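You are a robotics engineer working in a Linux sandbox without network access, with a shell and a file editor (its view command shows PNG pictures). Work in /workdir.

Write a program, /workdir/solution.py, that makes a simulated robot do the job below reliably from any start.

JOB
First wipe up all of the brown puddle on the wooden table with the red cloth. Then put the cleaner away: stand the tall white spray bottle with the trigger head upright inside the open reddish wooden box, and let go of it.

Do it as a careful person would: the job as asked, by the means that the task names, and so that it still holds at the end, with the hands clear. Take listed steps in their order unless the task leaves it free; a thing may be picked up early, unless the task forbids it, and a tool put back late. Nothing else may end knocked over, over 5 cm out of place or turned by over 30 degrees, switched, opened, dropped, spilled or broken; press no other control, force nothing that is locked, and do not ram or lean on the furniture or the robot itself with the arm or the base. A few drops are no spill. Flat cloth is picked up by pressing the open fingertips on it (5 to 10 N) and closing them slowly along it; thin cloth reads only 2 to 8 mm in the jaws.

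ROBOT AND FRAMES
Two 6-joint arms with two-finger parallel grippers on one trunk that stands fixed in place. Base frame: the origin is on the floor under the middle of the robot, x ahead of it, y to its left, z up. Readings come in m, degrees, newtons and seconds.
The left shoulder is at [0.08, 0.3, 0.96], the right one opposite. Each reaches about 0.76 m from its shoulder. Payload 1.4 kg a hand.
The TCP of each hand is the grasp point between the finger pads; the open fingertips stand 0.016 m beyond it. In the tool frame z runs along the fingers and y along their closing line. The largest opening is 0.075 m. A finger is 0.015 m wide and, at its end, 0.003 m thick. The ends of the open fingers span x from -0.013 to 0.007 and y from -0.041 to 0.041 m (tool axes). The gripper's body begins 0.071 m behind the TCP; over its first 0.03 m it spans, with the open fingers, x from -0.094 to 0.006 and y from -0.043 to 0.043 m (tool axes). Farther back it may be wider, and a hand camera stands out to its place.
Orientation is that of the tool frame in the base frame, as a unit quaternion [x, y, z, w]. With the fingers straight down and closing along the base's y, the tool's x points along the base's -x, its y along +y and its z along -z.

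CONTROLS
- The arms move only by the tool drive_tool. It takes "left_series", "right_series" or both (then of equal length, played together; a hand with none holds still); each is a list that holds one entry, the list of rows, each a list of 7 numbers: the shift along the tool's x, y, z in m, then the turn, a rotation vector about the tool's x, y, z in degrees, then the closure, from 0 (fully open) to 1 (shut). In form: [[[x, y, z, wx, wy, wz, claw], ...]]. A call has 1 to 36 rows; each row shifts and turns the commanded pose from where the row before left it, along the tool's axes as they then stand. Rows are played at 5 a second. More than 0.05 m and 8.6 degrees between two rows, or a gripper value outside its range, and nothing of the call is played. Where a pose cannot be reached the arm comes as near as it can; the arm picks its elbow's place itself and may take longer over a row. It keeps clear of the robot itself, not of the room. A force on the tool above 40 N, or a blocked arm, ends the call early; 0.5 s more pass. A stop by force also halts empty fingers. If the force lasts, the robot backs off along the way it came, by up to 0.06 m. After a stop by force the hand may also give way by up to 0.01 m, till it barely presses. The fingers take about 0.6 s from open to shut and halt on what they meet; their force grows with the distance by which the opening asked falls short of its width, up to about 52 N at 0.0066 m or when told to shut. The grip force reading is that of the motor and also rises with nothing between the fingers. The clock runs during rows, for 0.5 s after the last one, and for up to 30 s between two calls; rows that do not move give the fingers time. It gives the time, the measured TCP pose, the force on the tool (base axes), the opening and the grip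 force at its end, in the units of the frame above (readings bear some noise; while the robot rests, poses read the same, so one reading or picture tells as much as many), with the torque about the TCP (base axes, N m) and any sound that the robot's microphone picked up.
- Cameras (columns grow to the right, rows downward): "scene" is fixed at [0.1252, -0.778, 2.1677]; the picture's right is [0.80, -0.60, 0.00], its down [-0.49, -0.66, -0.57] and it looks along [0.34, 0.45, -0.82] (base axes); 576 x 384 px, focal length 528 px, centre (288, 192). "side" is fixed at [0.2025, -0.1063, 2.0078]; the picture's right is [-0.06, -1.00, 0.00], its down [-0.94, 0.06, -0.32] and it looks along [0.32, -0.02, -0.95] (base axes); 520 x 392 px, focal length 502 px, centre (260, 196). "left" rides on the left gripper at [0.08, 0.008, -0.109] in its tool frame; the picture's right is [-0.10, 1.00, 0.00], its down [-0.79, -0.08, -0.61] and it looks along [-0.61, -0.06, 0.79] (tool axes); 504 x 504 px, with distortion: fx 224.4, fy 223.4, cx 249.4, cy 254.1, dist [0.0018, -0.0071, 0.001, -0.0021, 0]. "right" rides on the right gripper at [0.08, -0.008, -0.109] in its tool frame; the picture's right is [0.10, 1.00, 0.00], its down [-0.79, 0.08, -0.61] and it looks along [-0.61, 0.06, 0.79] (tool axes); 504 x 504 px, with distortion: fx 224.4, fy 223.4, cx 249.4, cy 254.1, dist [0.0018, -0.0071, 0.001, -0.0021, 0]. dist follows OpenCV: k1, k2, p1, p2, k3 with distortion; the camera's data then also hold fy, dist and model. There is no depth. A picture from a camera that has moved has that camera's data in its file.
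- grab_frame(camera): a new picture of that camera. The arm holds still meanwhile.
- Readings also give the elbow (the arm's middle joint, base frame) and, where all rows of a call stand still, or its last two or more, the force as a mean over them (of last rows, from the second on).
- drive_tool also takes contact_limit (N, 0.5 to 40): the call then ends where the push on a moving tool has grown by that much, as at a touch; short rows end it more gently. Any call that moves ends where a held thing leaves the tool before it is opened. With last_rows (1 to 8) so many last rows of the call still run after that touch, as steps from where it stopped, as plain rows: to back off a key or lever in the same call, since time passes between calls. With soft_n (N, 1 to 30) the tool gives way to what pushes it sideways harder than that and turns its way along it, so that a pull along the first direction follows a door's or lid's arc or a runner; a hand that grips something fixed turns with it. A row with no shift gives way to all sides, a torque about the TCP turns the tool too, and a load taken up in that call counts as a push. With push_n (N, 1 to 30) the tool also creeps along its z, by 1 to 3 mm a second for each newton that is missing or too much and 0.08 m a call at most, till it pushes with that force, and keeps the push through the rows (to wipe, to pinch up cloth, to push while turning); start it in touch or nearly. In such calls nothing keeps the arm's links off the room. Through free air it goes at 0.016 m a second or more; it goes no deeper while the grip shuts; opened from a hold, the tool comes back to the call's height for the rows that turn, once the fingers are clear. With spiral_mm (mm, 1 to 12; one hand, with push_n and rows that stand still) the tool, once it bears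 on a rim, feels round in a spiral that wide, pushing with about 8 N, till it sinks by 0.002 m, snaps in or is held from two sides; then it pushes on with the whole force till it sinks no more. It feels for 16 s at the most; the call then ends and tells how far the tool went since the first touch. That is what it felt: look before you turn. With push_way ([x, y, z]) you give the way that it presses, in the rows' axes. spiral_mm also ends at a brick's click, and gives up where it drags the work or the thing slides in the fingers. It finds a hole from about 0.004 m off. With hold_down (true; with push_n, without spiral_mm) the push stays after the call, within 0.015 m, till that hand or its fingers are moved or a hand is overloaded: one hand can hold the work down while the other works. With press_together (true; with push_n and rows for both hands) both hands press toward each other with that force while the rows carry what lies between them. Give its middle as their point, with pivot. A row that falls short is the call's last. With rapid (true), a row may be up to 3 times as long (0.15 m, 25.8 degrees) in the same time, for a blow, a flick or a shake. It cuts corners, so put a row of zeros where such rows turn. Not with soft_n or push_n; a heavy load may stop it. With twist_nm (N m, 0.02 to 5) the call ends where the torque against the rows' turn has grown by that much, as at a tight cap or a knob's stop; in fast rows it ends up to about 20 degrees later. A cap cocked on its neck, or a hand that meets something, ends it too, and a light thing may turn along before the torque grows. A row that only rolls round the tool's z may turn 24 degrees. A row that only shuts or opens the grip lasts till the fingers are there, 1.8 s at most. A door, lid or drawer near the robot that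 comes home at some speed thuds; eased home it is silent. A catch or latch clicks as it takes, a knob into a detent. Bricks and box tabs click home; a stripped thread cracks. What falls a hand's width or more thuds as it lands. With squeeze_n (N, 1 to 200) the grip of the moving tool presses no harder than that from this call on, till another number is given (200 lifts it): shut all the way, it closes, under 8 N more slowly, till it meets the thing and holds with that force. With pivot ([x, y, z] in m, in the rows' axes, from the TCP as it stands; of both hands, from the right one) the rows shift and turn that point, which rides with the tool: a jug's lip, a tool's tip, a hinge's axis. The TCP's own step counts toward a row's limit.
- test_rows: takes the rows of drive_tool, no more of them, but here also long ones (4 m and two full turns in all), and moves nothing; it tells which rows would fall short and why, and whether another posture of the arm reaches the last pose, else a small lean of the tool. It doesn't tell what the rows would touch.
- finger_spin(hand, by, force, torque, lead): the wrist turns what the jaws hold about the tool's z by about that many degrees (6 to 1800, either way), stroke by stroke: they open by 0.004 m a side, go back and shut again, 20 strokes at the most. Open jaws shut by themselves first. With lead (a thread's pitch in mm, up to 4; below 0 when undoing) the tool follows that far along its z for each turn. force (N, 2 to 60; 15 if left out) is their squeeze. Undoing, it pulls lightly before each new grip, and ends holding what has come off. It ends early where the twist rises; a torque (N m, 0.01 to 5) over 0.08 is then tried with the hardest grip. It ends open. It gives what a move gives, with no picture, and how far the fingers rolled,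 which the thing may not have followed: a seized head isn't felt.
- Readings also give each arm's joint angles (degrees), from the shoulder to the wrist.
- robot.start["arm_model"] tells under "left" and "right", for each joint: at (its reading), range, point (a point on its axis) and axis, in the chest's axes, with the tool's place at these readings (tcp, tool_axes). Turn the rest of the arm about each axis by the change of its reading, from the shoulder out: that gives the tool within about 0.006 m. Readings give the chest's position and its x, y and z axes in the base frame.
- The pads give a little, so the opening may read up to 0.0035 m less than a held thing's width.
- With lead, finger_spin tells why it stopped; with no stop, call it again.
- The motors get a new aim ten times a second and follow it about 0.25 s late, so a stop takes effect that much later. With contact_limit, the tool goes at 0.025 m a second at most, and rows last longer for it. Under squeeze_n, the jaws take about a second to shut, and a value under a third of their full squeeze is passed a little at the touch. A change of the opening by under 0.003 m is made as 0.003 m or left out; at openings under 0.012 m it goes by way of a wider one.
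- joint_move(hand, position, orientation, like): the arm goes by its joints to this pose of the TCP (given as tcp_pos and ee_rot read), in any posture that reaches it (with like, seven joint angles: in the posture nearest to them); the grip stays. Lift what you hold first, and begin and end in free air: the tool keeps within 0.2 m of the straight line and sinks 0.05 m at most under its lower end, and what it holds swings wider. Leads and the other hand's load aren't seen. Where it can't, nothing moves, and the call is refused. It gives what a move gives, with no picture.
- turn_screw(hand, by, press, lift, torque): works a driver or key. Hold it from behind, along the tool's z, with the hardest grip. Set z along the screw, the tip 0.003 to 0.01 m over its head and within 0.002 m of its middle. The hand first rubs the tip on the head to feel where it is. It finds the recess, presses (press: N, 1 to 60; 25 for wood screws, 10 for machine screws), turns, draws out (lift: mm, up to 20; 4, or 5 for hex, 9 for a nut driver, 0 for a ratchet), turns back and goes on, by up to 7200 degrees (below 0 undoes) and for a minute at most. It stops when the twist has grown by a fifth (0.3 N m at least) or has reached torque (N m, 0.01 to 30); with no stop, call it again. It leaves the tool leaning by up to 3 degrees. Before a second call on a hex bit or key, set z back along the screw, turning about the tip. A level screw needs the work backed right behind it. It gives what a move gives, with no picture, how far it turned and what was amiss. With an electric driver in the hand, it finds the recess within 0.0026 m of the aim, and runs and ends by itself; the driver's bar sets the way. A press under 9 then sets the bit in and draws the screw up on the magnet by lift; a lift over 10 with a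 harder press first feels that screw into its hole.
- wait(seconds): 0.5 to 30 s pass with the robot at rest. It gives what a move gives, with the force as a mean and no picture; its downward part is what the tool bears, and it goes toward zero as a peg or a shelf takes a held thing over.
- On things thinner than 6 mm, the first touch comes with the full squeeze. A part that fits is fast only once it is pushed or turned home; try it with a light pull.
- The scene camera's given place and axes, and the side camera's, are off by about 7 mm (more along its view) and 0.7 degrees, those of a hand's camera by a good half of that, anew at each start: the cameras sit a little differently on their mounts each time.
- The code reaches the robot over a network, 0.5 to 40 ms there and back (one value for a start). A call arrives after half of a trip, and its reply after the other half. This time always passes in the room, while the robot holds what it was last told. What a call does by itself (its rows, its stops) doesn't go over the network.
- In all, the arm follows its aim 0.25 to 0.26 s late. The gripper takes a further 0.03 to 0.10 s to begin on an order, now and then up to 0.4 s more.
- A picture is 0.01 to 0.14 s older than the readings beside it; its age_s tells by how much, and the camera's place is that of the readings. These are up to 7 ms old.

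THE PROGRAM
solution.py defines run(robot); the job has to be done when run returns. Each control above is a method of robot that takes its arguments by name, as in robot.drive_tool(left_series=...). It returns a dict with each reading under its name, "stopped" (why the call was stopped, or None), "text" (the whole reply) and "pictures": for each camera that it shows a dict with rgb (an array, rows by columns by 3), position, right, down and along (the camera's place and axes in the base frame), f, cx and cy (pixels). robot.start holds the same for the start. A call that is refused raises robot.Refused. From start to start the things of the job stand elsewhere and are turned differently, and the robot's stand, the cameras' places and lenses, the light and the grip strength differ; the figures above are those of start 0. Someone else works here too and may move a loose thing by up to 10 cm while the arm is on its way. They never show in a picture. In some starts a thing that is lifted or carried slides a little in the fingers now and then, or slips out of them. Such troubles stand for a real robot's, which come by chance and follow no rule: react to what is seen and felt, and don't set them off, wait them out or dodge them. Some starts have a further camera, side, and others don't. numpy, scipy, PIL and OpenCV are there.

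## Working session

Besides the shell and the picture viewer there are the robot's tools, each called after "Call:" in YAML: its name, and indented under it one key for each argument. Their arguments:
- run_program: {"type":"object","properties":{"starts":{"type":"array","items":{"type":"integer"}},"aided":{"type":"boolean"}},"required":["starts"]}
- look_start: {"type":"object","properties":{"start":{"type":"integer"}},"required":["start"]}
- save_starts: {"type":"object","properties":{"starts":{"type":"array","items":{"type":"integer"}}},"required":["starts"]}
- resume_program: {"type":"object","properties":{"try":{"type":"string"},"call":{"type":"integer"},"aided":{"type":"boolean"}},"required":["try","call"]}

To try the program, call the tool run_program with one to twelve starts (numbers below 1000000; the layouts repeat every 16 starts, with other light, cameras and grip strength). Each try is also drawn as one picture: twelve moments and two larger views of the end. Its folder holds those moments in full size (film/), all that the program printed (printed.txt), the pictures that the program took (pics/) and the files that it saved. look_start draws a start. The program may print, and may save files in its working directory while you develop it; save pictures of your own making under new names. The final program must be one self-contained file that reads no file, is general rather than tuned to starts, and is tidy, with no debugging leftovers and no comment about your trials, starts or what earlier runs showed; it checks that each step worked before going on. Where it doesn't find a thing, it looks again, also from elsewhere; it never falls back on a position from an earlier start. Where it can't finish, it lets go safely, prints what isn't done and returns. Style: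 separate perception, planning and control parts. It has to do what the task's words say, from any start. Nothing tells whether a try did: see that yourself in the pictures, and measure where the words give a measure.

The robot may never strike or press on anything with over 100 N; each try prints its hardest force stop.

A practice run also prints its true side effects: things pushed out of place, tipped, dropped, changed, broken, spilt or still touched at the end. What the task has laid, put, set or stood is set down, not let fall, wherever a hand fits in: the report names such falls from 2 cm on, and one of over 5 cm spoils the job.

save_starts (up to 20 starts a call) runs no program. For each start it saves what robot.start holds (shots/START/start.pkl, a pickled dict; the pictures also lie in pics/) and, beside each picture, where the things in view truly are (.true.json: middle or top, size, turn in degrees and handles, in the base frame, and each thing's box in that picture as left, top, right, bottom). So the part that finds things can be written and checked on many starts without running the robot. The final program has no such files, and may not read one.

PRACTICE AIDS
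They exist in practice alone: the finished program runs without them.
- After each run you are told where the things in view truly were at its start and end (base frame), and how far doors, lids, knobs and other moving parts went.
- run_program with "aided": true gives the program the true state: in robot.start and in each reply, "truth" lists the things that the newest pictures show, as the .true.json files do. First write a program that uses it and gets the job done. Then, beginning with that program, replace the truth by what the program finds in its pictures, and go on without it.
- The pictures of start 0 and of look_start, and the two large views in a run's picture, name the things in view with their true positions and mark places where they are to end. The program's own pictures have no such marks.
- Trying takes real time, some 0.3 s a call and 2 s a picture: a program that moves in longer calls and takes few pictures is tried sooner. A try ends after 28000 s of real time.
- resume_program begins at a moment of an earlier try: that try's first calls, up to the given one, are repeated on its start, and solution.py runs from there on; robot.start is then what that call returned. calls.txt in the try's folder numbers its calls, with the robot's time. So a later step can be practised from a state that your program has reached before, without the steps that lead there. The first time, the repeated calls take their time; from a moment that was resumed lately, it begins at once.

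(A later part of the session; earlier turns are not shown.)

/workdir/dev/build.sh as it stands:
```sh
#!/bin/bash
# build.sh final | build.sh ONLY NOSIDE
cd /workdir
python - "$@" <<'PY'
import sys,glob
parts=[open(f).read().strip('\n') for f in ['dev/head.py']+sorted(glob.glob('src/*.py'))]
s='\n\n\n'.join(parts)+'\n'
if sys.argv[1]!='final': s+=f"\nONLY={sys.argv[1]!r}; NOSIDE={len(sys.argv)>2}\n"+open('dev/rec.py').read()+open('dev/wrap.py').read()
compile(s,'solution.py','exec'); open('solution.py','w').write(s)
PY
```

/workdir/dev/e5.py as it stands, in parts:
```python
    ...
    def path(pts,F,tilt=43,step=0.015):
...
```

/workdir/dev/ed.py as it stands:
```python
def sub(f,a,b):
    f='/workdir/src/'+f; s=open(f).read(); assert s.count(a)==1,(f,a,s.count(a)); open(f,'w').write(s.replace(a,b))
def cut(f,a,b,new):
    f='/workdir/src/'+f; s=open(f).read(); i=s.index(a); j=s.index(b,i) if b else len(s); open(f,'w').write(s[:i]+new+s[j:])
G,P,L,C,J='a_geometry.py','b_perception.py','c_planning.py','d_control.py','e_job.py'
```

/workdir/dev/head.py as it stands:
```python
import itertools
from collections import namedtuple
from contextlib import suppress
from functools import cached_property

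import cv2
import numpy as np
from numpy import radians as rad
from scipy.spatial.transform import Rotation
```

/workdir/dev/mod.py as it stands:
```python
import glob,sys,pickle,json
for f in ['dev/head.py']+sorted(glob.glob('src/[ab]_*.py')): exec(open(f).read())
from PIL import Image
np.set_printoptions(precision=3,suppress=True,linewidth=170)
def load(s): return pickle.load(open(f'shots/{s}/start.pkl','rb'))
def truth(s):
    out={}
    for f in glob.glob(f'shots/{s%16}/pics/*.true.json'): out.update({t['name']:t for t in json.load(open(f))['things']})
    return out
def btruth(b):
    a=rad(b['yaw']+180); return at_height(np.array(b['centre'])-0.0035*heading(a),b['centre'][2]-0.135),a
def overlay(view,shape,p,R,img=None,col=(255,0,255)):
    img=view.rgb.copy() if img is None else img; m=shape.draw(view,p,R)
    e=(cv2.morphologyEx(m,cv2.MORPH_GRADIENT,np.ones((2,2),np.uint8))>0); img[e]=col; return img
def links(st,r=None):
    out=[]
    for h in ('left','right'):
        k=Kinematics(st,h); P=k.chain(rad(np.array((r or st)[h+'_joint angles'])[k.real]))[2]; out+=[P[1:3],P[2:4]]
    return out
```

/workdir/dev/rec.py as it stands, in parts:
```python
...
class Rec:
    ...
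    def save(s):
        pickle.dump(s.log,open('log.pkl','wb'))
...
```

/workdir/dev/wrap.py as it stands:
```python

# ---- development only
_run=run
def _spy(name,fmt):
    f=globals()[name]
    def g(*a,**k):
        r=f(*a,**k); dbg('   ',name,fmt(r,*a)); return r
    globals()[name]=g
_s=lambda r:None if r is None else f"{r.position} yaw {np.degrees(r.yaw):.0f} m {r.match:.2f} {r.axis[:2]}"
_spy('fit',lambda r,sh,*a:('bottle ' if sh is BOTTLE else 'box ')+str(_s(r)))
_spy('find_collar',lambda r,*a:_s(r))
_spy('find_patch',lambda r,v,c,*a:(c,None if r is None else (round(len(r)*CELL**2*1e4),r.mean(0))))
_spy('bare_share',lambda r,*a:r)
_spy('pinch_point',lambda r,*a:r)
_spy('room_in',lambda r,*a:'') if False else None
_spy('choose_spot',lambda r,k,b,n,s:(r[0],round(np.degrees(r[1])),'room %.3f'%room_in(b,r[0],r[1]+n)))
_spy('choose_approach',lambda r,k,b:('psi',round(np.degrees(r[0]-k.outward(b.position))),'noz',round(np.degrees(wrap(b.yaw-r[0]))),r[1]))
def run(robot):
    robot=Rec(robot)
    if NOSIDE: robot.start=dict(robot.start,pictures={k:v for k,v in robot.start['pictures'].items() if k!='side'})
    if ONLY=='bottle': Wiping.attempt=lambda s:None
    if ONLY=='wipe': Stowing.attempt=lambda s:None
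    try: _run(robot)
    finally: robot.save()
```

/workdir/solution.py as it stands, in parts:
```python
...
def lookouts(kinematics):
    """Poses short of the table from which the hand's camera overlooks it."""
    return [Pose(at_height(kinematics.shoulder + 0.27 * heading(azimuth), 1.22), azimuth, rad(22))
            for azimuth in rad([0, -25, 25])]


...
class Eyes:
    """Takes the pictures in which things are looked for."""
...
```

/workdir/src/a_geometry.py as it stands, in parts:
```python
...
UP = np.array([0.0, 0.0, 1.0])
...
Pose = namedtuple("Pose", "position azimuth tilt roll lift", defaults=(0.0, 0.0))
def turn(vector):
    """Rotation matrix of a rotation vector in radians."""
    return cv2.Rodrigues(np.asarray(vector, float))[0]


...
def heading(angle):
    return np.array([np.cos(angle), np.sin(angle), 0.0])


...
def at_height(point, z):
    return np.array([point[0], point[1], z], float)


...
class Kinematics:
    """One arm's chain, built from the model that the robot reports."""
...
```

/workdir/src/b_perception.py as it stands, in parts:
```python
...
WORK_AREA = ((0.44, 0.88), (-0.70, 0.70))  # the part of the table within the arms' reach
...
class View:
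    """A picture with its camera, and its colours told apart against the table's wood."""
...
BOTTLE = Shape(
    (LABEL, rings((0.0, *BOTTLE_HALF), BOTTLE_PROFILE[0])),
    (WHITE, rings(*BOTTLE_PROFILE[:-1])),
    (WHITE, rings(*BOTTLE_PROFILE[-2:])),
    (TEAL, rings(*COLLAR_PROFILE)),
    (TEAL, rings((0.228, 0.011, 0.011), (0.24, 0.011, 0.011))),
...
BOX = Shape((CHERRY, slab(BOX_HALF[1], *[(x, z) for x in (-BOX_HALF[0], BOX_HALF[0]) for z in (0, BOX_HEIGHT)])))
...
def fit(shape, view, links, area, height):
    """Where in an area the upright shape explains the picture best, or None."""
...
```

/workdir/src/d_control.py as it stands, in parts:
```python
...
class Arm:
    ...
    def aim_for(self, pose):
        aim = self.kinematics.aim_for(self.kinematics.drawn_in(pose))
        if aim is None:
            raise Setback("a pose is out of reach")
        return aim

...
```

View /workdir/v/z.png

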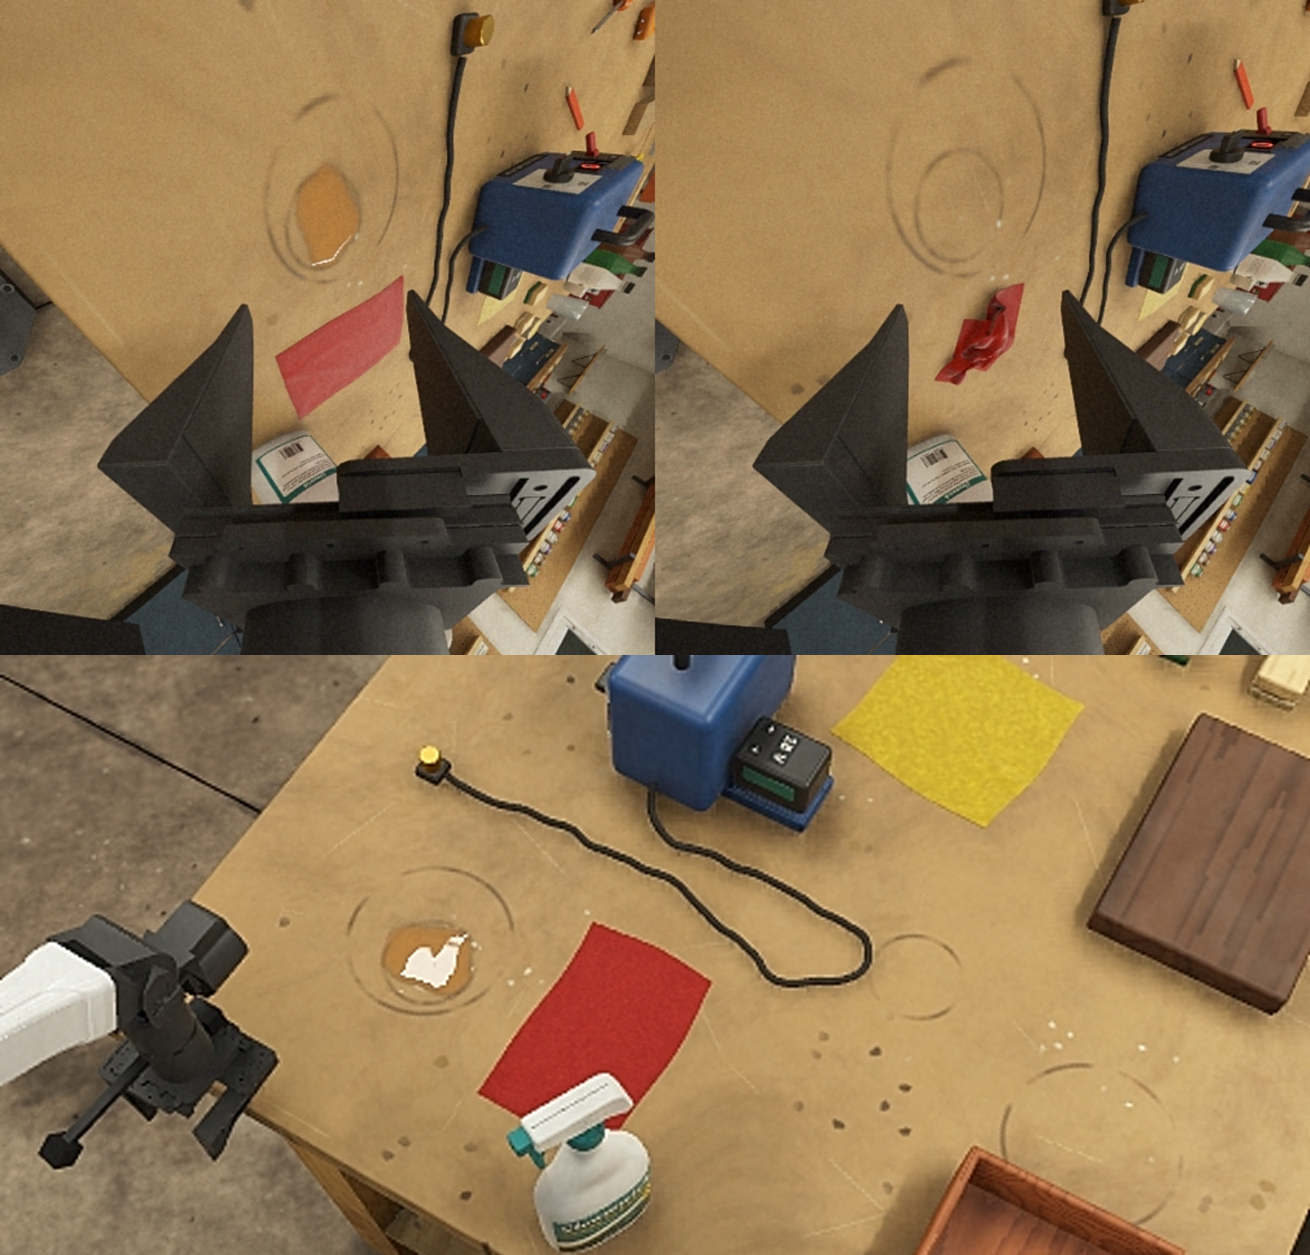

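```bash
cd /workdir && grep -A60 choose_approach runs/033_start47/dbg.txt | cut -c1-150 | sed 's/|solv.*tNone//' | sed -n '1p;11,200p'; grep -E "^#(6[89]|7[0-9]|8[0-2]) " runs/033_start53/dbg.txt | cut -c1-150 | sed 's/|solv.*tNone//'
```

```text
    choose_approach ('psi', -13, 'noz', -90, 0.05)
    find_collar [ 0.614 -0.263  1.102] yaw -100 m 0.88 [-0.041 -0.019]
#42 t=120.8 dr7 [ 0.617 -0.263  1.077] az-9 ti91 Fz -0.8 w 0.0499 0 |spra [0.623, -0.262, 1.015] y76.0 t0 
#43 t=123.5 dr8 [ 0.618 -0.262  1.077] az-9 ti90 Fz -0.2 w 0.0304 52 |spra [0.624, -0.263, 1.015] y76.0 t0 
#44 look side  |spra [0.624, -0.263, 1.015] y76.0 t0 |cher [0.679, -0.51, 0.915] y-101.0 t0
    fit box [ 0.671 -0.509  0.88 ] yaw -100 m 0.96 [0. 0.]
    fit bottle [ 0.616 -0.262  0.88 ] yaw -99 m 0.39 [0. 0.]
    choose_spot (array([ 0.668, -0.51 ,  0.896]), -64, 'room 0.049')
#45 t=125.1 jr0 [ 0.618 -0.262  1.077] az-9 ti90 Fz -0.2 w 0.0304 51 |spra [0.624, -0.263, 1.015] y76.0 t0 
#46 t=125.9 jr0 [ 0.618 -0.262  1.078] az-9 ti90 Fz -1.4 w 0.0304 51 |spra [0.624, -0.263, 1.015] y76.0 t0 
#47 t=126.6 jr0 [ 0.618 -0.262  1.078] az-9 ti90 Fz -3.1 w 0.0304 51 |spra [0.624, -0.263, 1.015] y76.0 t0 
#48 t=127.4 jr0 [ 0.618 -0.262  1.079] az-9 ti91 Fz -2.4 w 0.0304 52 |spra [0.624, -0.263, 1.015] y76.0 t0 
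#49 t=128.1 jr0 [ 0.618 -0.262  1.08 ] az-9 ti91 Fz -5.7 w 0.0304 52 |spra [0.624, -0.263, 1.015] y76.0 t0 
#50 t=128.9 jr0 [ 0.618 -0.262  1.08 ] az-9 ti91 Fz -4.1 w 0.0304 51 |spra [0.624, -0.263, 1.015] y76.0 t0 
#51 t=129.7 jr0 [ 0.618 -0.262  1.081] az-9 ti90 Fz -9.5 w 0.0304 51 |spra [0.624, -0.263, 1.015] y76.0 t1 
#52 t=130.4 jr0 [ 0.62  -0.262  1.082] az-9 ti89 Fz -10.7 w 0.0304 51 |spra [0.623, -0.263, 1.016] y76.0 t2 
#53 t=131.2 jr0 [ 0.62  -0.261  1.086] az-9 ti87 Fz -12.1 w 0.0304 51 |spra [0.622, -0.263, 1.019] y76.0 t4 
#54 t=132.5 jr0 [ 0.62  -0.263  1.113] az-9 ti89 Fz -7.5 w 0.0334 52 |spra [0.621, -0.258, 1.021] y67.0 t9 
#55 t=133.3 jr0 [ 0.619 -0.263  1.113] az-9 ti88 Fz -11.6 w 0.0334 52 |spra [0.618, -0.259, 1.02] y67.0 t9 
#56 t=134.1 jr0 [ 0.622 -0.263  1.125] az-9 ti88 Fz -11.5 w 0.0334 52 |spra [0.621, -0.258, 1.032] y67.0 t9 
#57 t=134.8 jr0 [ 0.622 -0.263  1.135] az-9 ti88 Fz -13.1 w 0.0334 52 |spra [0.622, -0.258, 1.041] y67.0 t9 
#58 t=135.6 jr0 [ 0.623 -0.262  1.147] az-9 ti88 Fz -12.6 w 0.0334 52 |spra [0.622, -0.258, 1.054] y67.0 t9 
#59 t=136.4 jr0 [ 0.623 -0.263  1.158] az-9 ti88 Fz -13.2 w 0.0331 51 |spra [0.623, -0.258, 1.065] y67.0 t9 
#60 t=137.2 jr0 [ 0.624 -0.264  1.171] az-9 ti88 Fz -14.0 w 0.0331 52 |spra [0.623, -0.258, 1.079] y67.0 t9 
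#61 t=137.9 jr0 [ 0.623 -0.263  1.185] az-9 ti88 Fz -10.9 w 0.0331 52 |spra [0.623, -0.258, 1.092] y67.0 t9 
#62 t=138.7 jr0 [ 0.622 -0.263  1.2  ] az-9 ti89 Fz -12.3 w 0.0331 52 |spra [0.623, -0.258, 1.107] y67.0 t9 
#63 t=139.5 jr0 [ 0.62  -0.263  1.215] az-9 ti89 Fz -11.3 w 0.0331 52 |spra [0.622, -0.258, 1.122] y67.0 t9 
#64 t=140.3 jr0 [ 0.618 -0.264  1.233] az-9 ti90 Fz -11.6 w 0.0331 52 |spra [0.62, -0.258, 1.141] y67.0 t8 
#65 t=141.1 jr0 [ 0.618 -0.264  1.244] az-9 ti90 Fz -13.5 w 0.0331 52 |spra [0.62, -0.259, 1.152] y67.0 t8 
#66 t=141.8 jr0 [ 0.623 -0.287  1.243] az-14 ti89 Fz -12.6 w 0.0331 52 |spra [0.625, -0.282, 1.151] y62.0 t8 
#67 t=142.6 jr0 [ 0.628 -0.312  1.244] az-19 ti89 Fz -15.5 w 0.0331 52 |spra [0.63, -0.307, 1.152] y57.0 t8 
#68 t=143.4 jr0 [ 0.633 -0.337  1.244] az-25 ti89 Fz -16.4 w 0.0327 52 |spra [0.635, -0.334, 1.153] y53.0 t7 
#69 t=144.2 jr0 [ 0.638 -0.363  1.243] az-30 ti89 Fz -16.9 w 0.0327 52 |spra [0.64, -0.36, 1.152] y48.0 t8 
#70 t=145.0 jr0 [ 0.643 -0.387  1.246] az-36 ti89 Fz -14.0 w 0.0327 52 |spra [0.646, -0.384, 1.156] y43.0 t7 
#71 t=145.8 jr0 [ 0.65  -0.411  1.246] az-41 ti90 Fz -16.7 w 0.0327 52 |spra [0.653, -0.41, 1.157] y37.0 t7 
#72 t=146.7 jr0 [ 0.654 -0.437  1.246] az-47 ti90 Fz -8.7 w 0.0327 52 |spra [0.658, -0.434, 1.156] y32.0 t7 
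#73 t=147.5 jr0 [ 0.642 -0.456  1.244] az-52 ti90 Fz -4.2 w 0.0327 52 |spra [0.646, -0.454, 1.154] y26.0 t7 
#74 t=148.3 jr0 [ 0.63  -0.475  1.24 ] az-58 ti89 Fz 1.4 w 0.0327 51 |spra [0.632, -0.473, 1.15] y21.0 t7 
#75 t=149.1 jr0 [ 0.615 -0.492  1.241] az-63 ti89 Fz -3.7 w 0.0327 52 |spra [0.618, -0.489, 1.152] y15.0 t7 
#76 look side  |spra [0.618, -0.489, 1.152] y15.0 t7 |cher [0.679, -0.51, 0.915] y-101.0 t0
    fit box [ 0.67  -0.509  0.88 ] yaw -99 m 0.46 [0. 0.]
#77 t=154.9 dr24 [ 0.669 -0.515  1.113] az-64 ti93 Fz 2.5 w 0.0324 52 |spra [0.675, -0.512, 1.026] y14.0 t6 
#78 t=156.3 dr4 [ 0.671 -0.514  1.112] az-64 ti90 Fz -3.0 w 0.0324 51 |spra [0.675, -0.511, 1.026] y15.0 t7 
#79 look side  |spra [0.675, -0.511, 1.026] y15.0 t7 |cher [0.679, -0.51, 0.915] y-101.0 t0
    fit box [ 0.67  -0.507  0.88 ] yaw 79 m 0.53 [0. 0.]
    fit bottle [ 0.675 -0.522  0.893] yaw -166 m 0.30 [0. 0.]
#80 t=157.9 dr10 [ 0.672 -0.514  1.112] az-64 ti90 Fz 0.9 w 0.0324 52 |spra [0.675, -0.511, 1.026] y15.0 t7 
#81 t=161.7 dr16 [ 0.62  -0.408  1.102] az-63 ti91 Fz 1.1 w 0.0504 0 |spra [0.67, -0.495, 1.025] y17.0 t0 
#82 t=164.7 dr12 [ 0.316 -0.304  1.003] az-0 ti24 Fz -1.4 w 0.0504 0 |spra [0.67, -0.495, 1.025] y17.0 t0 
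#83 look side  |spra [0.67, -0.495, 1.025] y17.0 t0 |cher [0.679, -0.51, 0.915] y-101.0 t0
    fit bottle [ 0.668 -0.496  0.88 ] yaw -165 m 0.90 [0. 0.]
    fit box [ 0.67  -0.507  0.88 ] yaw -100 m 0.74 [0. 0.]
#68 t=144.4 jr0 [ 0.583 -0.189  1.27 ] az41 ti89 Fz -11.5 w 0.0309 52 |spra [0.603, -0.185, 1.181] y-46.0 t2 
#69 t=145.1 jr0 [ 0.597 -0.213  1.272] az40 ti89 Fz -12.5 w 0.0309 52 |spra [0.618, -0.209, 1.183] y-47.0 t2 
#70 t=145.9 jr0 [ 0.613 -0.24   1.273] az39 ti90 Fz -17.2 w 0.0309 53 |spra [0.634, -0.234, 1.183] y-48.0 t2 
#71 t=146.8 jr0 [ 0.628 -0.265  1.271] az39 ti90 Fz -18.9 w 0.0309 52 |spra [0.649, -0.258, 1.175] y-48.0 t3 
#72 t=147.6 jr0 [ 0.639 -0.291  1.28 ] az38 ti91 Fz -16.1 w 0.0309 52 |spra [0.66, -0.283, 1.167] y-49.0 t3 
#73 t=148.4 jr0 [ 0.642 -0.319  1.258] az37 ti88 Fz -14.8 w 0.0309 52 |spra [0.657, -0.309, 1.164] y-50.0 t4 
#74 t=149.2 jr0 [ 0.635 -0.342  1.265] az37 ti89 Fz 4.0 w 0.0309 53 |spra [0.653, -0.331, 1.17] y-50.0 t3 
#75 t=150.0 jr0 [ 0.628 -0.362  1.267] az36 ti89 Fz -4.6 w 0.0309 52 |spra [0.646, -0.351, 1.174] y-51.0 t4 
#76 t=150.8 jr0 [ 0.624 -0.383  1.264] az35 ti89 Fz -2.7 w 0.0309 52 |spra [0.642, -0.372, 1.172] y-52.0 t4 
#77 look side  |spra [0.642, -0.372, 1.172] y-52.0 t4 |cher [0.717, -0.392, 0.915] y-103.0 t0
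#78 t=156.5 dr24 [ 0.704 -0.395  1.105] az36 ti89 Fz 1.5 w 0.0309 52 |spra [0.723, -0.385, 1.027] y-51.0 t3 
#79 t=157.8 dr4 [ 0.7   -0.391  1.109] az37 ti91 Fz 4.2 w 0.0309 52 |spra [0.72, -0.38, 1.025] y-49.0 t1 
#80 look side  |spra [0.72, -0.38, 1.025] y-49.0 t1 |cher [0.717, -0.392, 0.915] y-103.0 t0
#81 t=161.0 dr10 [ 0.697 -0.39   1.095] az37 ti89 Fz 0.2 w 0.0498 0 |spra [0.722, -0.379, 1.025] y-49.0 t0 
#82 t=164.8 dr16 [ 0.604 -0.462  1.089] az36 ti89 Fz -0.1 w 0.0498 0 |spra [0.722, -0.379, 1.025] y-50.0 t0 
```

```bash
cd /workdir && cat >> dev/wrap.py <<'E'
E
cat > dev/x_blind.py <<'E'
# experiment: no fixed cameras at all
_init=Eyes.__init__
def _blind(s,*a):
    _init(s,*a); s.fixed=[]
Eyes.__init__=_blind
E
dev/build.sh all && cat dev/x_blind.py >> solution.py
```

```text
(no output)
```

Call:
run_program:
  starts: [56,57,58,65,63]
  aided: true

```text
start 56: the program ran to its end; ended at 12 s after 12 calls; force stops 0; side effects: none; picture: runs/034_start56/film.png
truly, at the start (base frame, m): solvent cloth middle [0.683, 0.058, 0.881], its own corners [[0.573, 0.129, 0.881], [0.574, -0.01, 0.881], [0.79, -0.008, 0.881], [0.789, 0.13, 0.881]], 100% lying open; spray bottle middle [0.757, -0.224, 1.015], turned 136.0 degrees; cherry box middle [0.747, -0.459, 0.915], turned 127.0 degrees; spray bottle trigger middle [0.783, -0.249, 1.105], turned to -0.0 degrees (shut 0.0, open 20.0)
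truly, at the end (base frame, m): solvent cloth middle [0.683, 0.058, 0.881], its own corners [[0.573, 0.129, 0.881], [0.574, -0.01, 0.881], [0.79, -0.008, 0.881], [0.789, 0.13, 0.881]], 100% lying open; spray bottle middle [0.757, -0.224, 1.015], turned 136.0 degrees; cherry box middle [0.747, -0.459, 0.915], turned 127.0 degrees
truly, parts that move: spray bottle trigger turns from 0 (shut) to 20 (open) degrees: -0 at the start, -0 to -0 on the way, -0 at the end
Setback in wiping up the puddle: a pose is out of reach.
Setback in wiping up the puddle: a pose is out of reach.
Setback in wiping up the puddle: a pose is out of reach.
Setback in wiping up the puddle: a pose is out of reach.
Setback in wiping up the puddle: a pose is out of reach.
Setback in wiping up the puddle: a pose is out of reach.
Setback in wiping up the puddle: a pose is out of reach.
Setback in wiping up the puddle: a pose is out of reach.
Not done: wiping up the puddle and standing the bottle in the box.

start 57: the program ran to its end; ended at 10 s after 11 calls; force stops 0; side effects: none; picture: runs/034_start57/film.png
truly, at the start (base frame, m): solvent cloth middle [0.683, 0.058, 0.881], its own corners [[0.573, 0.129, 0.881], [0.574, -0.01, 0.881], [0.79, -0.008, 0.881], [0.789, 0.13, 0.881]], 100% lying open; spray bottle middle [0.527, -0.159, 1.015], turned -124.0 degrees; cherry box middle [0.669, -0.413, 0.915], turned -4.0 degrees; spray bottle trigger middle [0.548, -0.129, 1.105], turned to -0.0 degrees (shut 0.0, open 20.0)
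truly, at the end (base frame, m): solvent cloth middle [0.683, 0.058, 0.881], its own corners [[0.573, 0.129, 0.881], [0.574, -0.01, 0.881], [0.79, -0.008, 0.881], [0.789, 0.13, 0.881]], 100% lying open; spray bottle middle [0.527, -0.159, 1.015], turned -124.0 degrees; cherry box middle [0.669, -0.413, 0.915], turned -4.0 degrees; spray bottle trigger middle [0.548, -0.129, 1.105], turned to -0.0 degrees (shut 0.0, open 20.0)
truly, parts that move: spray bottle trigger turns from 0 (shut) to 20 (open) degrees: -0 at the start, -0 to -0 on the way, -0 at the end
Setback in wiping up the puddle: a pose is out of reach.
Setback in wiping up the puddle: a pose is out of reach.
Setback in wiping up the puddle: a pose is out of reach.
Setback in wiping up the puddle: a pose is out of reach.
Setback in wiping up the puddle: a pose is out of reach.
Setback in wiping up the puddle: a pose is out of reach.
Setback in wiping up the puddle: a pose is out of reach.
Setback in wiping up the puddle: a pose is out of reach.
Not done: wiping up the puddle and standing the bottle in the box.

start 58: the program ran to its end; ended at 12 s after 12 calls; force stops 0; side effects: none; picture: runs/034_start58/film.png
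truly, at the start (base frame, m): solvent cloth middle [0.683, 0.058, 0.881], its own corners [[0.573, 0.129, 0.881], [0.574, -0.01, 0.881], [0.79, -0.008, 0.881], [0.789, 0.13, 0.881]], 100% lying open; spray bottle middle [0.535, -0.099, 1.015], turned 169.0 degrees; cherry box middle [0.749, -0.402, 0.915], turned 68.0 degrees; spray bottle trigger middle [0.571, -0.107, 1.105], turned to -0.0 degrees (shut 0.0, open 20.0)
truly, at the end (base frame, m): solvent cloth middle [0.683, 0.058, 0.881], its own corners [[0.573, 0.129, 0.881], [0.574, -0.01, 0.881], [0.79, -0.008, 0.881], [0.789, 0.13, 0.881]], 100% lying open; spray bottle middle [0.535, -0.099, 1.015], turned 169.0 degrees; cherry box middle [0.749, -0.402, 0.915], turned 68.0 degrees; spray bottle trigger middle [0.571, -0.107, 1.105], turned to -0.0 degrees (shut 0.0, open 20.0)
truly, parts that move: spray bottle trigger turns from 0 (shut) to 20 (open) degrees: -0 at the start, -0 to -0 on the way, -0 at the end
Setback in wiping up the puddle: a pose is out of reach.
Setback in wiping up the puddle: a pose is out of reach.
Setback in wiping up the puddle: a pose is out of reach.
Setback in wiping up the puddle: a pose is out of reach.
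Setback in wiping up the puddle: a pose is out of reach.
Setback in wiping up the puddle: a pose is out of reach.
Setback in wiping up the puddle: a pose is out of reach.
Setback in wiping up the puddle: a pose is out of reach.
Not done: wiping up the puddle and standing the bottle in the box.

start 65: the program ran to its end; ended at 12 s after 12 calls; force stops 0; side effects: none; picture: runs/034_start65/film.png
truly, at the start (base frame, m): solvent cloth middle [0.683, 0.258, 0.881], its own corners [[0.573, 0.329, 0.881], [0.574, 0.19, 0.881], [0.79, 0.192, 0.881], [0.789, 0.33, 0.881]], 100% lying open; spray bottle middle [0.668, 0.03, 1.015], turned 25.0 degrees; cherry box middle [0.752, -0.25, 0.915], turned 168.0 degrees; spray bottle trigger middle [0.635, 0.014, 1.105], turned to -0.0 degrees (shut 0.0, open 20.0)
truly, at the end (base frame, m): solvent cloth middle [0.683, 0.258, 0.881], its own corners [[0.573, 0.329, 0.881], [0.574, 0.19, 0.881], [0.79, 0.192, 0.881], [0.789, 0.33, 0.881]], 100% lying open; spray bottle middle [0.668, 0.03, 1.015], turned 25.0 degrees; cherry box middle [0.752, -0.25, 0.915], turned 168.0 degrees; spray bottle trigger middle [0.635, 0.014, 1.105], turned to -0.0 degrees (shut 0.0, open 20.0)
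truly, parts that move: spray bottle trigger turns from 0 (shut) to 20 (open) degrees: -0 at the start, -0 to -0 on the way, -0 at the end
Setback in wiping up the puddle: a pose is out of reach.
Setback in wiping up the puddle: a pose is out of reach.
Setback in wiping up the puddle: a pose is out of reach.
Setback in wiping up the puddle: a pose is out of reach.
Setback in wiping up the puddle: a pose is out of reach.
Setback in wiping up the puddle: a pose is out of reach.
Setback in wiping up the puddle: a pose is out of reach.
Setback in wiping up the puddle: a pose is out of reach.
Not done: wiping up the puddle and standing the bottle in the box.

start 63: the program ran to its end; ended at 9 s after 11 calls; force stops 0; side effects: none; picture: runs/034_start63/film.png
truly, at the start (base frame, m): solvent cloth middle [0.683, 0.058, 0.881], its own corners [[0.573, 0.129, 0.881], [0.574, -0.01, 0.881], [0.79, -0.008, 0.881], [0.789, 0.13, 0.881]], 100% lying open; spray bottle middle [0.623, -0.262, 1.015], turned 76.0 degrees; cherry box middle [0.679, -0.51, 0.915], turned -101.0 degrees; spray bottle trigger middle [0.615, -0.298, 1.105], turned to -0.0 degrees (shut 0.0, open 20.0)
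truly, at the end (base frame, m): solvent cloth middle [0.683, 0.058, 0.881], its own corners [[0.573, 0.129, 0.881], [0.574, -0.01, 0.881], [0.79, -0.008, 0.881], [0.789, 0.13, 0.881]], 100% lying open; spray bottle middle [0.623, -0.262, 1.015], turned 76.0 degrees; cherry box middle [0.679, -0.51, 0.915], turned -101.0 degrees; spray bottle trigger middle [0.615, -0.298, 1.105], turned to -0.0 degrees (shut 0.0, open 20.0)
truly, parts that move: spray bottle trigger turns from 0 (shut) to 20 (open) degrees: -0 at the start, -0 to -0 on the way, -0 at the end
Setback in wiping up the puddle: a pose is out of reach.
Setback in wiping up the puddle: a pose is out of reach.
Setback in wiping up the puddle: a pose is out of reach.
Setback in wiping up the puddle: a pose is out of reach.
Setback in wiping up the puddle: a pose is out of reach.
Setback in wiping up the puddle: a pose is out of reach.
Setback in wiping up the puddle: a pose is out of reach.
Setback in wiping up the puddle: a pose is out of reach.
Not done: wiping up the puddle and standing the bottle in the box.
```

```bash
cd /workdir && python - <<'E'
import sys; sys.path.insert(0,'dev')
from mod import *
st=load(0); k=Kinematics(st,'left'); print(np.degrees(k.low),np.degrees(k.high))
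for z in (1.05,1.1,1.15,1.2,1.25):
  for r in (0.25,0.3,0.35):
    ok=[t for t in range(0,91,5) if k.aim_for(Pose(at_height(k.shoulder+r*heading(0),z),0.0,rad(t))) is not None]
    print(z,r,ok[0] if ok else None, ok[-1] if ok else None)
E
```

```text
[-146.  -86.   30.  -86.    4. -116.] [171. 116. 173.  86. 176. 116.]
1.05 0.25 10 90
1.05 0.3 10 90
1.05 0.35 15 90
1.1 0.25 20 90
1.1 0.3 20 90
1.1 0.35 25 90
1.15 0.25 30 90
1.15 0.3 30 90
1.15 0.35 35 90
1.2 0.25 45 90
1.2 0.3 40 90
1.2 0.35 40 90
1.25 0.25 55 90
1.25 0.3 50 90
1.25 0.35 55 90
```

```bash
cd /workdir && python - <<'E'
exec(open('dev/ed.py').read())
sub(L,'''0.27 * heading(azimuth), 1.22), azimuth, rad(22))''','''0.28 * heading(azimuth), 1.15), azimuth, rad(36))''')
E
dev/build.sh all && cat dev/x_blind.py >> solution.py
```

```text
(no output)
```

Call:
run_program:
  starts: [56,57,58,65]
  aided: true

```text
start 56: the program ran to its end; ended at 205 s after 111 calls; force stops 0; side effects: none; picture: runs/035_start56/film.png
truly, at the start (base frame, m): solvent cloth middle [0.683, 0.058, 0.881], its own corners [[0.573, 0.129, 0.881], [0.574, -0.01, 0.881], [0.79, -0.008, 0.881], [0.789, 0.13, 0.881]], 100% lying open; spray bottle middle [0.757, -0.224, 1.015], turned 136.0 degrees; cherry box middle [0.747, -0.459, 0.915], turned 127.0 degrees; spray bottle trigger middle [0.783, -0.249, 1.105], turned to -0.0 degrees (shut 0.0, open 20.0)
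truly, at the end (base frame, m): solvent cloth middle [0.636, 0.068, 0.89], its own corners [[0.567, 0.035, 0.881], [0.625, 0.028, 0.881], [0.714, 0.103, 0.881], [0.599, 0.149, 0.881]], 44% lying open; spray bottle middle [0.692, -0.46, 1.025], turned 151.0 degrees; cherry box middle [0.747, -0.459, 0.915], turned 127.0 degrees
truly, parts that move: spray bottle trigger turns from 0 (shut) to 20 (open) degrees: -0 at the start, -0 to -0 on the way, -0 at the end; inflator pressure dial turns from 0 (shut) to 180 (open) degrees: 0 at the start, 0 to 0 on the way, 0 at the end
Setback in standing the bottle in the box: stopped (right hand): the held thing left the tool; the commanded pose is now the measured one.
The job is done.

start 57: the program ran to its end; ended at 342 s after 176 calls; force stops 0; side effects: none; picture: runs/035_start57/film.png
truly, at the start (base frame, m): solvent cloth middle [0.683, 0.058, 0.881], its own corners [[0.573, 0.129, 0.881], [0.574, -0.01, 0.881], [0.79, -0.008, 0.881], [0.789, 0.13, 0.881]], 100% lying open; spray bottle middle [0.527, -0.159, 1.015], turned -124.0 degrees; cherry box middle [0.669, -0.413, 0.915], turned -4.0 degrees; spray bottle trigger middle [0.548, -0.129, 1.105], turned to -0.0 degrees (shut 0.0, open 20.0)
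truly, at the end (base frame, m): solvent cloth middle [0.642, 0.063, 0.887], its own corners [[0.572, 0.043, 0.893], [0.609, -0.04, 0.881], [0.742, 0.117, 0.887], [0.689, 0.1, 0.881]], 47% lying open; spray bottle middle [0.684, -0.416, 1.025], turned -128.0 degrees; cherry box middle [0.669, -0.413, 0.915], turned -4.0 degrees; spray bottle trigger middle [0.707, -0.387, 1.115], turned to -0.0 degrees (shut 0.0, open 20.0)
truly, parts that move: spray bottle trigger turns from 0 (shut) to 20 (open) degrees: -0 at the start, -0 to -0 on the way, -0 at the end; inflator pressure dial turns from 0 (shut) to 180 (open) degrees: 0 at the start, 0 to 0 on the way, 0 at the end; inflator switch turns from 0 (shut) to 50 (open) degrees: -0 at the start, -0 to -0 on the way, -0 at the end
Setback in standing the bottle in the box: the bottle doesn't stand in the box.
Setback in standing the bottle in the box: the bottle is no longer where it was seen.
Setback in standing the bottle in the box: the bottle is no longer where it was seen.
Setback in standing the bottle in the box: the bottle is no longer where it was seen.
Setback in standing the bottle in the box: the bottle is no longer where it was seen.
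Setback in standing the bottle in the box: the bottle is no longer where it was seen.
Setback in standing the bottle in the box: the bottle is no longer where it was seen.
Setback in standing the bottle in the box: the bottle is no longer where it was seen.
Not done: standing the bottle in the box.

start 58: the program ran to its end; ended at 219 s after 133 calls; force stops 0; side effects: none; picture: runs/035_start58/film.png
truly, at the start (base frame, m): solvent cloth middle [0.683, 0.058, 0.881], its own corners [[0.573, 0.129, 0.881], [0.574, -0.01, 0.881], [0.79, -0.008, 0.881], [0.789, 0.13, 0.881]], 100% lying open; spray bottle middle [0.535, -0.099, 1.015], turned 169.0 degrees; cherry box middle [0.749, -0.402, 0.915], turned 68.0 degrees; spray bottle trigger middle [0.571, -0.107, 1.105], turned to -0.0 degrees (shut 0.0, open 20.0)
truly, at the end (base frame, m): solvent cloth middle [0.658, 0.066, 0.888], its own corners [[0.578, 0.079, 0.887], [0.618, 0.102, 0.881], [0.638, 0.094, 0.882], [0.724, 0.069, 0.881]], 30% lying open; spray bottle middle [0.669, -0.392, 1.025], turned 146.0 degrees; cherry box middle [0.746, -0.401, 0.915], turned 68.0 degrees
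truly, parts that move: spray bottle trigger turns from 0 (shut) to 20 (open) degrees: -0 at the start, -0 to -0 on the way, -0 at the end; inflator pressure dial turns from 0 (shut) to 180 (open) degrees: 0 at the start, 0 to 0 on the way, 0 at the end; inflator switch turns from 0 (shut) to 50 (open) degrees: -0 at the start, -0 to -0 on the way, -0 at the end
Setback in standing the bottle in the box: the bottle doesn't stand in the box.
The job is done.

start 65: the program ran to its end; ended at 486 s after 369 calls; force stops 0; side effects: spray cleaner tipped; picture: runs/035_start65/film.png
truly, at the start (base frame, m): solvent cloth middle [0.683, 0.258, 0.881], its own corners [[0.573, 0.329, 0.881], [0.574, 0.19, 0.881], [0.79, 0.192, 0.881], [0.789, 0.33, 0.881]], 100% lying open; spray bottle middle [0.668, 0.03, 1.015], turned 25.0 degrees; cherry box middle [0.752, -0.25, 0.915], turned 168.0 degrees; spray bottle trigger middle [0.635, 0.014, 1.105], turned to -0.0 degrees (shut 0.0, open 20.0)
truly, at the end (base frame, m): solvent cloth middle [0.681, 0.217, 0.888], its own corners [[0.652, 0.29, 0.883], [0.614, 0.251, 0.882], [0.706, 0.196, 0.881], [0.729, 0.277, 0.881]], 41% lying open; spray bottle middle [0.789, -0.305, 0.962], turned 33.0 degrees; cherry box middle [0.754, -0.252, 0.915], turned 169.0 degrees
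truly, parts that move: spray bottle trigger turns from 0 (shut) to 20 (open) degrees: -0 at the start, -0 to -0 on the way, -0 at the end; inflator pressure dial turns from 0 (shut) to 180 (open) degrees: 0 at the start, 0 to 0 on the way, 0 at the end; inflator switch turns from 0 (shut) to 50 (open) degrees: -0 at the start, -0 to -0 on the way, -0 at the end
Setback in standing the bottle in the box: stopped (right hand): the held thing left the tool; the commanded pose is now the measured one.
Setback in standing the bottle in the box: the bottle's neck isn't in the fingers.
Setback in standing the bottle in the box: the bottle doesn't stand in the box.
Setback in standing the bottle in the box: the bottle doesn't come to stand on the box's floor.
Setback in standing the bottle in the box: the bottle or the box can't be found.
Setback in standing the bottle in the box: the bottle or the box can't be found.
Setback in standing the bottle in the box: the bottle or the box can't be found.
Setback in standing the bottle in the box: the bottle or the box can't be found.
Not done: standing the bottle in the box.
```

```bash
cd /workdir && python dev/carry.py 035 | cut -c1-700; for s in 56 57 58 65; do echo == $s; grep -E "fit|choose" runs/035_start$s/dbg.txt | head -14 | cut -c1-80; done
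```

```text
035_start56 
   grip#47 w0.0304 h1.073 [#57 h0.1 slid39 F37 w0.0 t3] top2.2 maxtilt6 
   grip#71 w0.0319 h1.083 (d#102 h1.0 t0 w0.0319) (d#103 h1.0 t0 w0.0319) (d#104 h1.0 t0 w0.0749) top14.3 maxtilt6
035_start57 
   grip#48 w0.0302 h1.081 (d#81 h1.1 t2 w0.0302) (d#82 h1.1 t2 w0.0302) (d#83 h1.0 t0 w0.0503) top16.7 maxtilt3
035_start58 
   grip#47 w0.0326 h1.063 (d#82 h1.0 t1 w0.0322) (d#83 h1.0 t0 w0.0322) (d#84 h1.0 t0 w0.0749) top15.8 maxtilt2 
   grip#100 w0.0302 h1.081 (d#126 h1.0 t1 w0.0302) (d#127 h1.0 t1 w0.0302) (d#128 h1.0 t0 w0.0749) top15.4 maxtilt4
035_start65 
   grip#47 w0.032 h1.078 [#57 h0.1 slid95 F0 w0.0333 t1] [#58 h0.0 slid113 F41 w0.0 t0] top1.6 maxtilt3 
   grip#72 w0.0304 h1.071 [#80 h0.1 slid50 F57 w0.0312 t1] (d#105 h6.6 t5 w0.0312) (d#106 h6.6 t6 w0.0312) (d#121 h6.6 t5 w0.0312) (d#122 h6.6 t5 w0.0312) [#123 h6.6 slid44 F57 w0.0309 t6] (d#137 h6.7 t5 w0.0312) (d#138 h6.6 t5 w0.0309) [#147 h8.1 slid52 F57 w0.0239 t7] [#153 h11.1 slid59 F57 w0.0239 t6] (d#164 h0.1 t1 w0.0239) (d#165 h0.4 t6 w0.0239) (d#166 h0.4 t7 w0.0749) top12.4 maxtilt8 
   grip#179 w0.0307 h1.074 (d#212 h1.0 t1 w0.0307) (d#213 h1.0 t0 w0.0307) (d#214 h1.0 t0 w0.0746) top16.4 maxtilt5 
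   grip#230 w0.0307 h1.082 (d#255 h7.0 t2 w0.0304) (d#256 h7.1 t3 w0.0304) [#257 h7.1 slid0 F55 w0.0304 t3] (d#275 h7.0 t1 w0.0299) (d#276 h7.2 t6 w0.0299) [#277 h7.3 slid-1 F53 w0.0299 t6] (d#295 h7.1 t3 w0.0296) (d#296 h7.4 t8 w0.0299) (d#315 h7.1 t3 w0.0296) (d#316 h7.4 t8 w0.0299) (d#337 h6.3 t10 w0.0296) (d#338 h6.3 t11 w0.0296) (d#339 h6.3 t11 w0.0296) (d#340 h-5.3 t82 w0.0749) top17.9 maxtilt12
== 56
    fit bottle [ 0.768 -0.252  0.88 ] yaw -45 m 0.60 [0. 0.]
    fit bottle [ 0.79  -0.226  0.88 ] yaw -50 m 0.61 [0. 0.]
    fit box [ 0.736 -0.454  0.88 ] yaw -57 m 0.85 [0. 0.]
    choose_approach ('psi', 0, 'noz', -55, 0.075)
    choose_spot (array([ 0.697, -0.453,  0.891]), -14, 'room 0.036')
    fit bottle [ 0.774 -0.198  0.88 ] yaw -24 m 0.69 [0. 0.]
    fit box [ 0.738 -0.457  0.88 ] yaw 123 m 0.87 [0. 0.]
    choose_approach ('psi', -6, 'noz', -27, 0.075)
    choose_spot (array([ 0.688, -0.457,  0.888]), -19, 'room 0.036')
    fit bottle None
    fit box [ 0.737 -0.456  0.88 ] yaw -57 m 0.71 [0. 0.]
    fit bottle [ 0.789 -0.488  0.88 ] yaw -39 m 0.80 [0. 0.]
    fit box [ 0.769 -0.466  0.88 ] yaw -57 m 0.73 [0. 0.]
== 57
    fit bottle [ 0.576 -0.214  0.88 ] yaw 72 m 0.71 [0. 0.]
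    fit bottle None
    fit box [ 0.713 -0.418  0.88 ] yaw -6 m 0.98 [0. 0.]
    fit bottle [ 0.574 -0.144  0.88 ] yaw 79 m 0.64 [0. 0.]
    fit box [ 0.728 -0.41   0.88 ] yaw -5 m 0.98 [0. 0.]
    choose_approach ('psi', -27, 'noz', 90, 0.05)
    choose_spot (array([ 0.665, -0.422,  0.904]), -21, 'room 0.055')
    fit bottle None
    fit box [ 0.71  -0.418  0.88 ] yaw -8 m 0.78 [0. 0.]
    fit bottle None
    fit box [ 0.729 -0.407  0.88 ] yaw -3 m 0.79 [0. 0.]
    fit bottle [ 0.815 -0.444  0.88 ] yaw 80 m 0.87 [0. 0.]
    fit box [ 0.69  -0.393  0.88 ] yaw -9 m 0.67 [0. 0.]
    fit bottle None
== 58
    fit bottle [ 0.536 -0.115  0.88 ] yaw -15 m 0.96 [0. 0.]
    fit bottle [ 0.54  -0.068  0.88 ] yaw -12 m 0.80 [0. 0.]
    fit box [ 0.757 -0.372  0.88 ] yaw 70 m 0.93 [0. 0.]
    choose_approach ('psi', -13, 'noz', -25, 0.075)
    choose_spot (array([ 0.734, -0.403,  0.883]), -14, 'room 0.055')
    fit bottle [ 0.862 -0.381  0.88 ] yaw -41 m 0.73 [0. 0.]
    fit box [ 0.758 -0.373  0.88 ] yaw -110 m 0.73 [0. 0.]
    fit bottle [ 0.854 -0.38   0.88 ] yaw -39 m 0.73 [0. 0.]
    fit box [ 0.757 -0.372  0.88 ] yaw -110 m 0.73 [0. 0.]
    choose_approach ('psi', 0, 'noz', -33, 0.075)
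    choose_spot (array([ 0.647, -0.387,  0.896]), -3, 'room 0.055')
    fit bottle [ 0.746 -0.377  0.88 ] yaw -36 m 0.62 [0. 0.]
    fit box [ 0.754 -0.371  0.88 ] yaw -110 m 0.69 [0. 0.]
== 65
    fit bottle [ 0.712 -0.016  0.88 ] yaw -150 m 0.95 [0. 0.]
    fit bottle [0.69  0.034 0.88 ] yaw -156 m 0.90 [0. 0.]
    fit box [ 0.76  -0.256  0.88 ] yaw -15 m 0.95 [0. 0.]
    choose_approach ('psi', -4, 'noz', -180, 0.075)
    choose_spot (array([ 0.734, -0.26 ,  0.892]), -2, 'room 0.036')
    fit bottle [0.705 0.054 0.88 ] yaw -156 m 0.97 [0. 0.]
    fit box [ 0.762 -0.254  0.88 ] yaw -14 m 0.96 [0. 0.]
    choose_approach ('psi', 0, 'noz', 175, 0.075)
    choose_spot (array([ 0.711, -0.281,  0.893]), 2, 'room 0.036')
    choose_spot (array([ 0.711, -0.281,  0.893]), 2, 'room 0.036')
    choose_spot (array([ 0.711, -0.281,  0.893]), 2, 'room 0.036')
    choose_spot (array([ 0.711, -0.281,  0.893]), 2, 'room 0.036')
    fit bottle [0.68  0.044 0.88 ] yaw -150 m 0.98 [0. 0.]
    fit box [ 0.763 -0.256  0.88 ] yaw -15 m 0.96 [0. 0.]
```

```bash
cd /workdir && python - <<'E'
import sys; sys.path.insert(0,'dev')
from mod import *
ims=[]
for s in (56,57,58,65):
    log=pickle.load(open(f'runs/035_start{s}/log.pkl','rb')); st=log[0][2]
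    P=[(i,r['pictures']['right']) for i,(n,k,r) in enumerate(log) if n=='grab_frame' and k['camera']=='right']
    v=View(P[0][1]); im=v.rgb.copy()
    for sh in (BOX,BOTTLE):
        f=fit(sh,v,[],WORK_AREA,0.88)
        if f: overlay(v,sh,f.position,turn(f.yaw*UP),im)
    ims.append(im[::-1,::-1])
Image.fromarray(np.vstack([np.hstack(ims[:2]),np.hstack(ims[2:])])).save('v/z.png')
E
```

```text
(no output)
```

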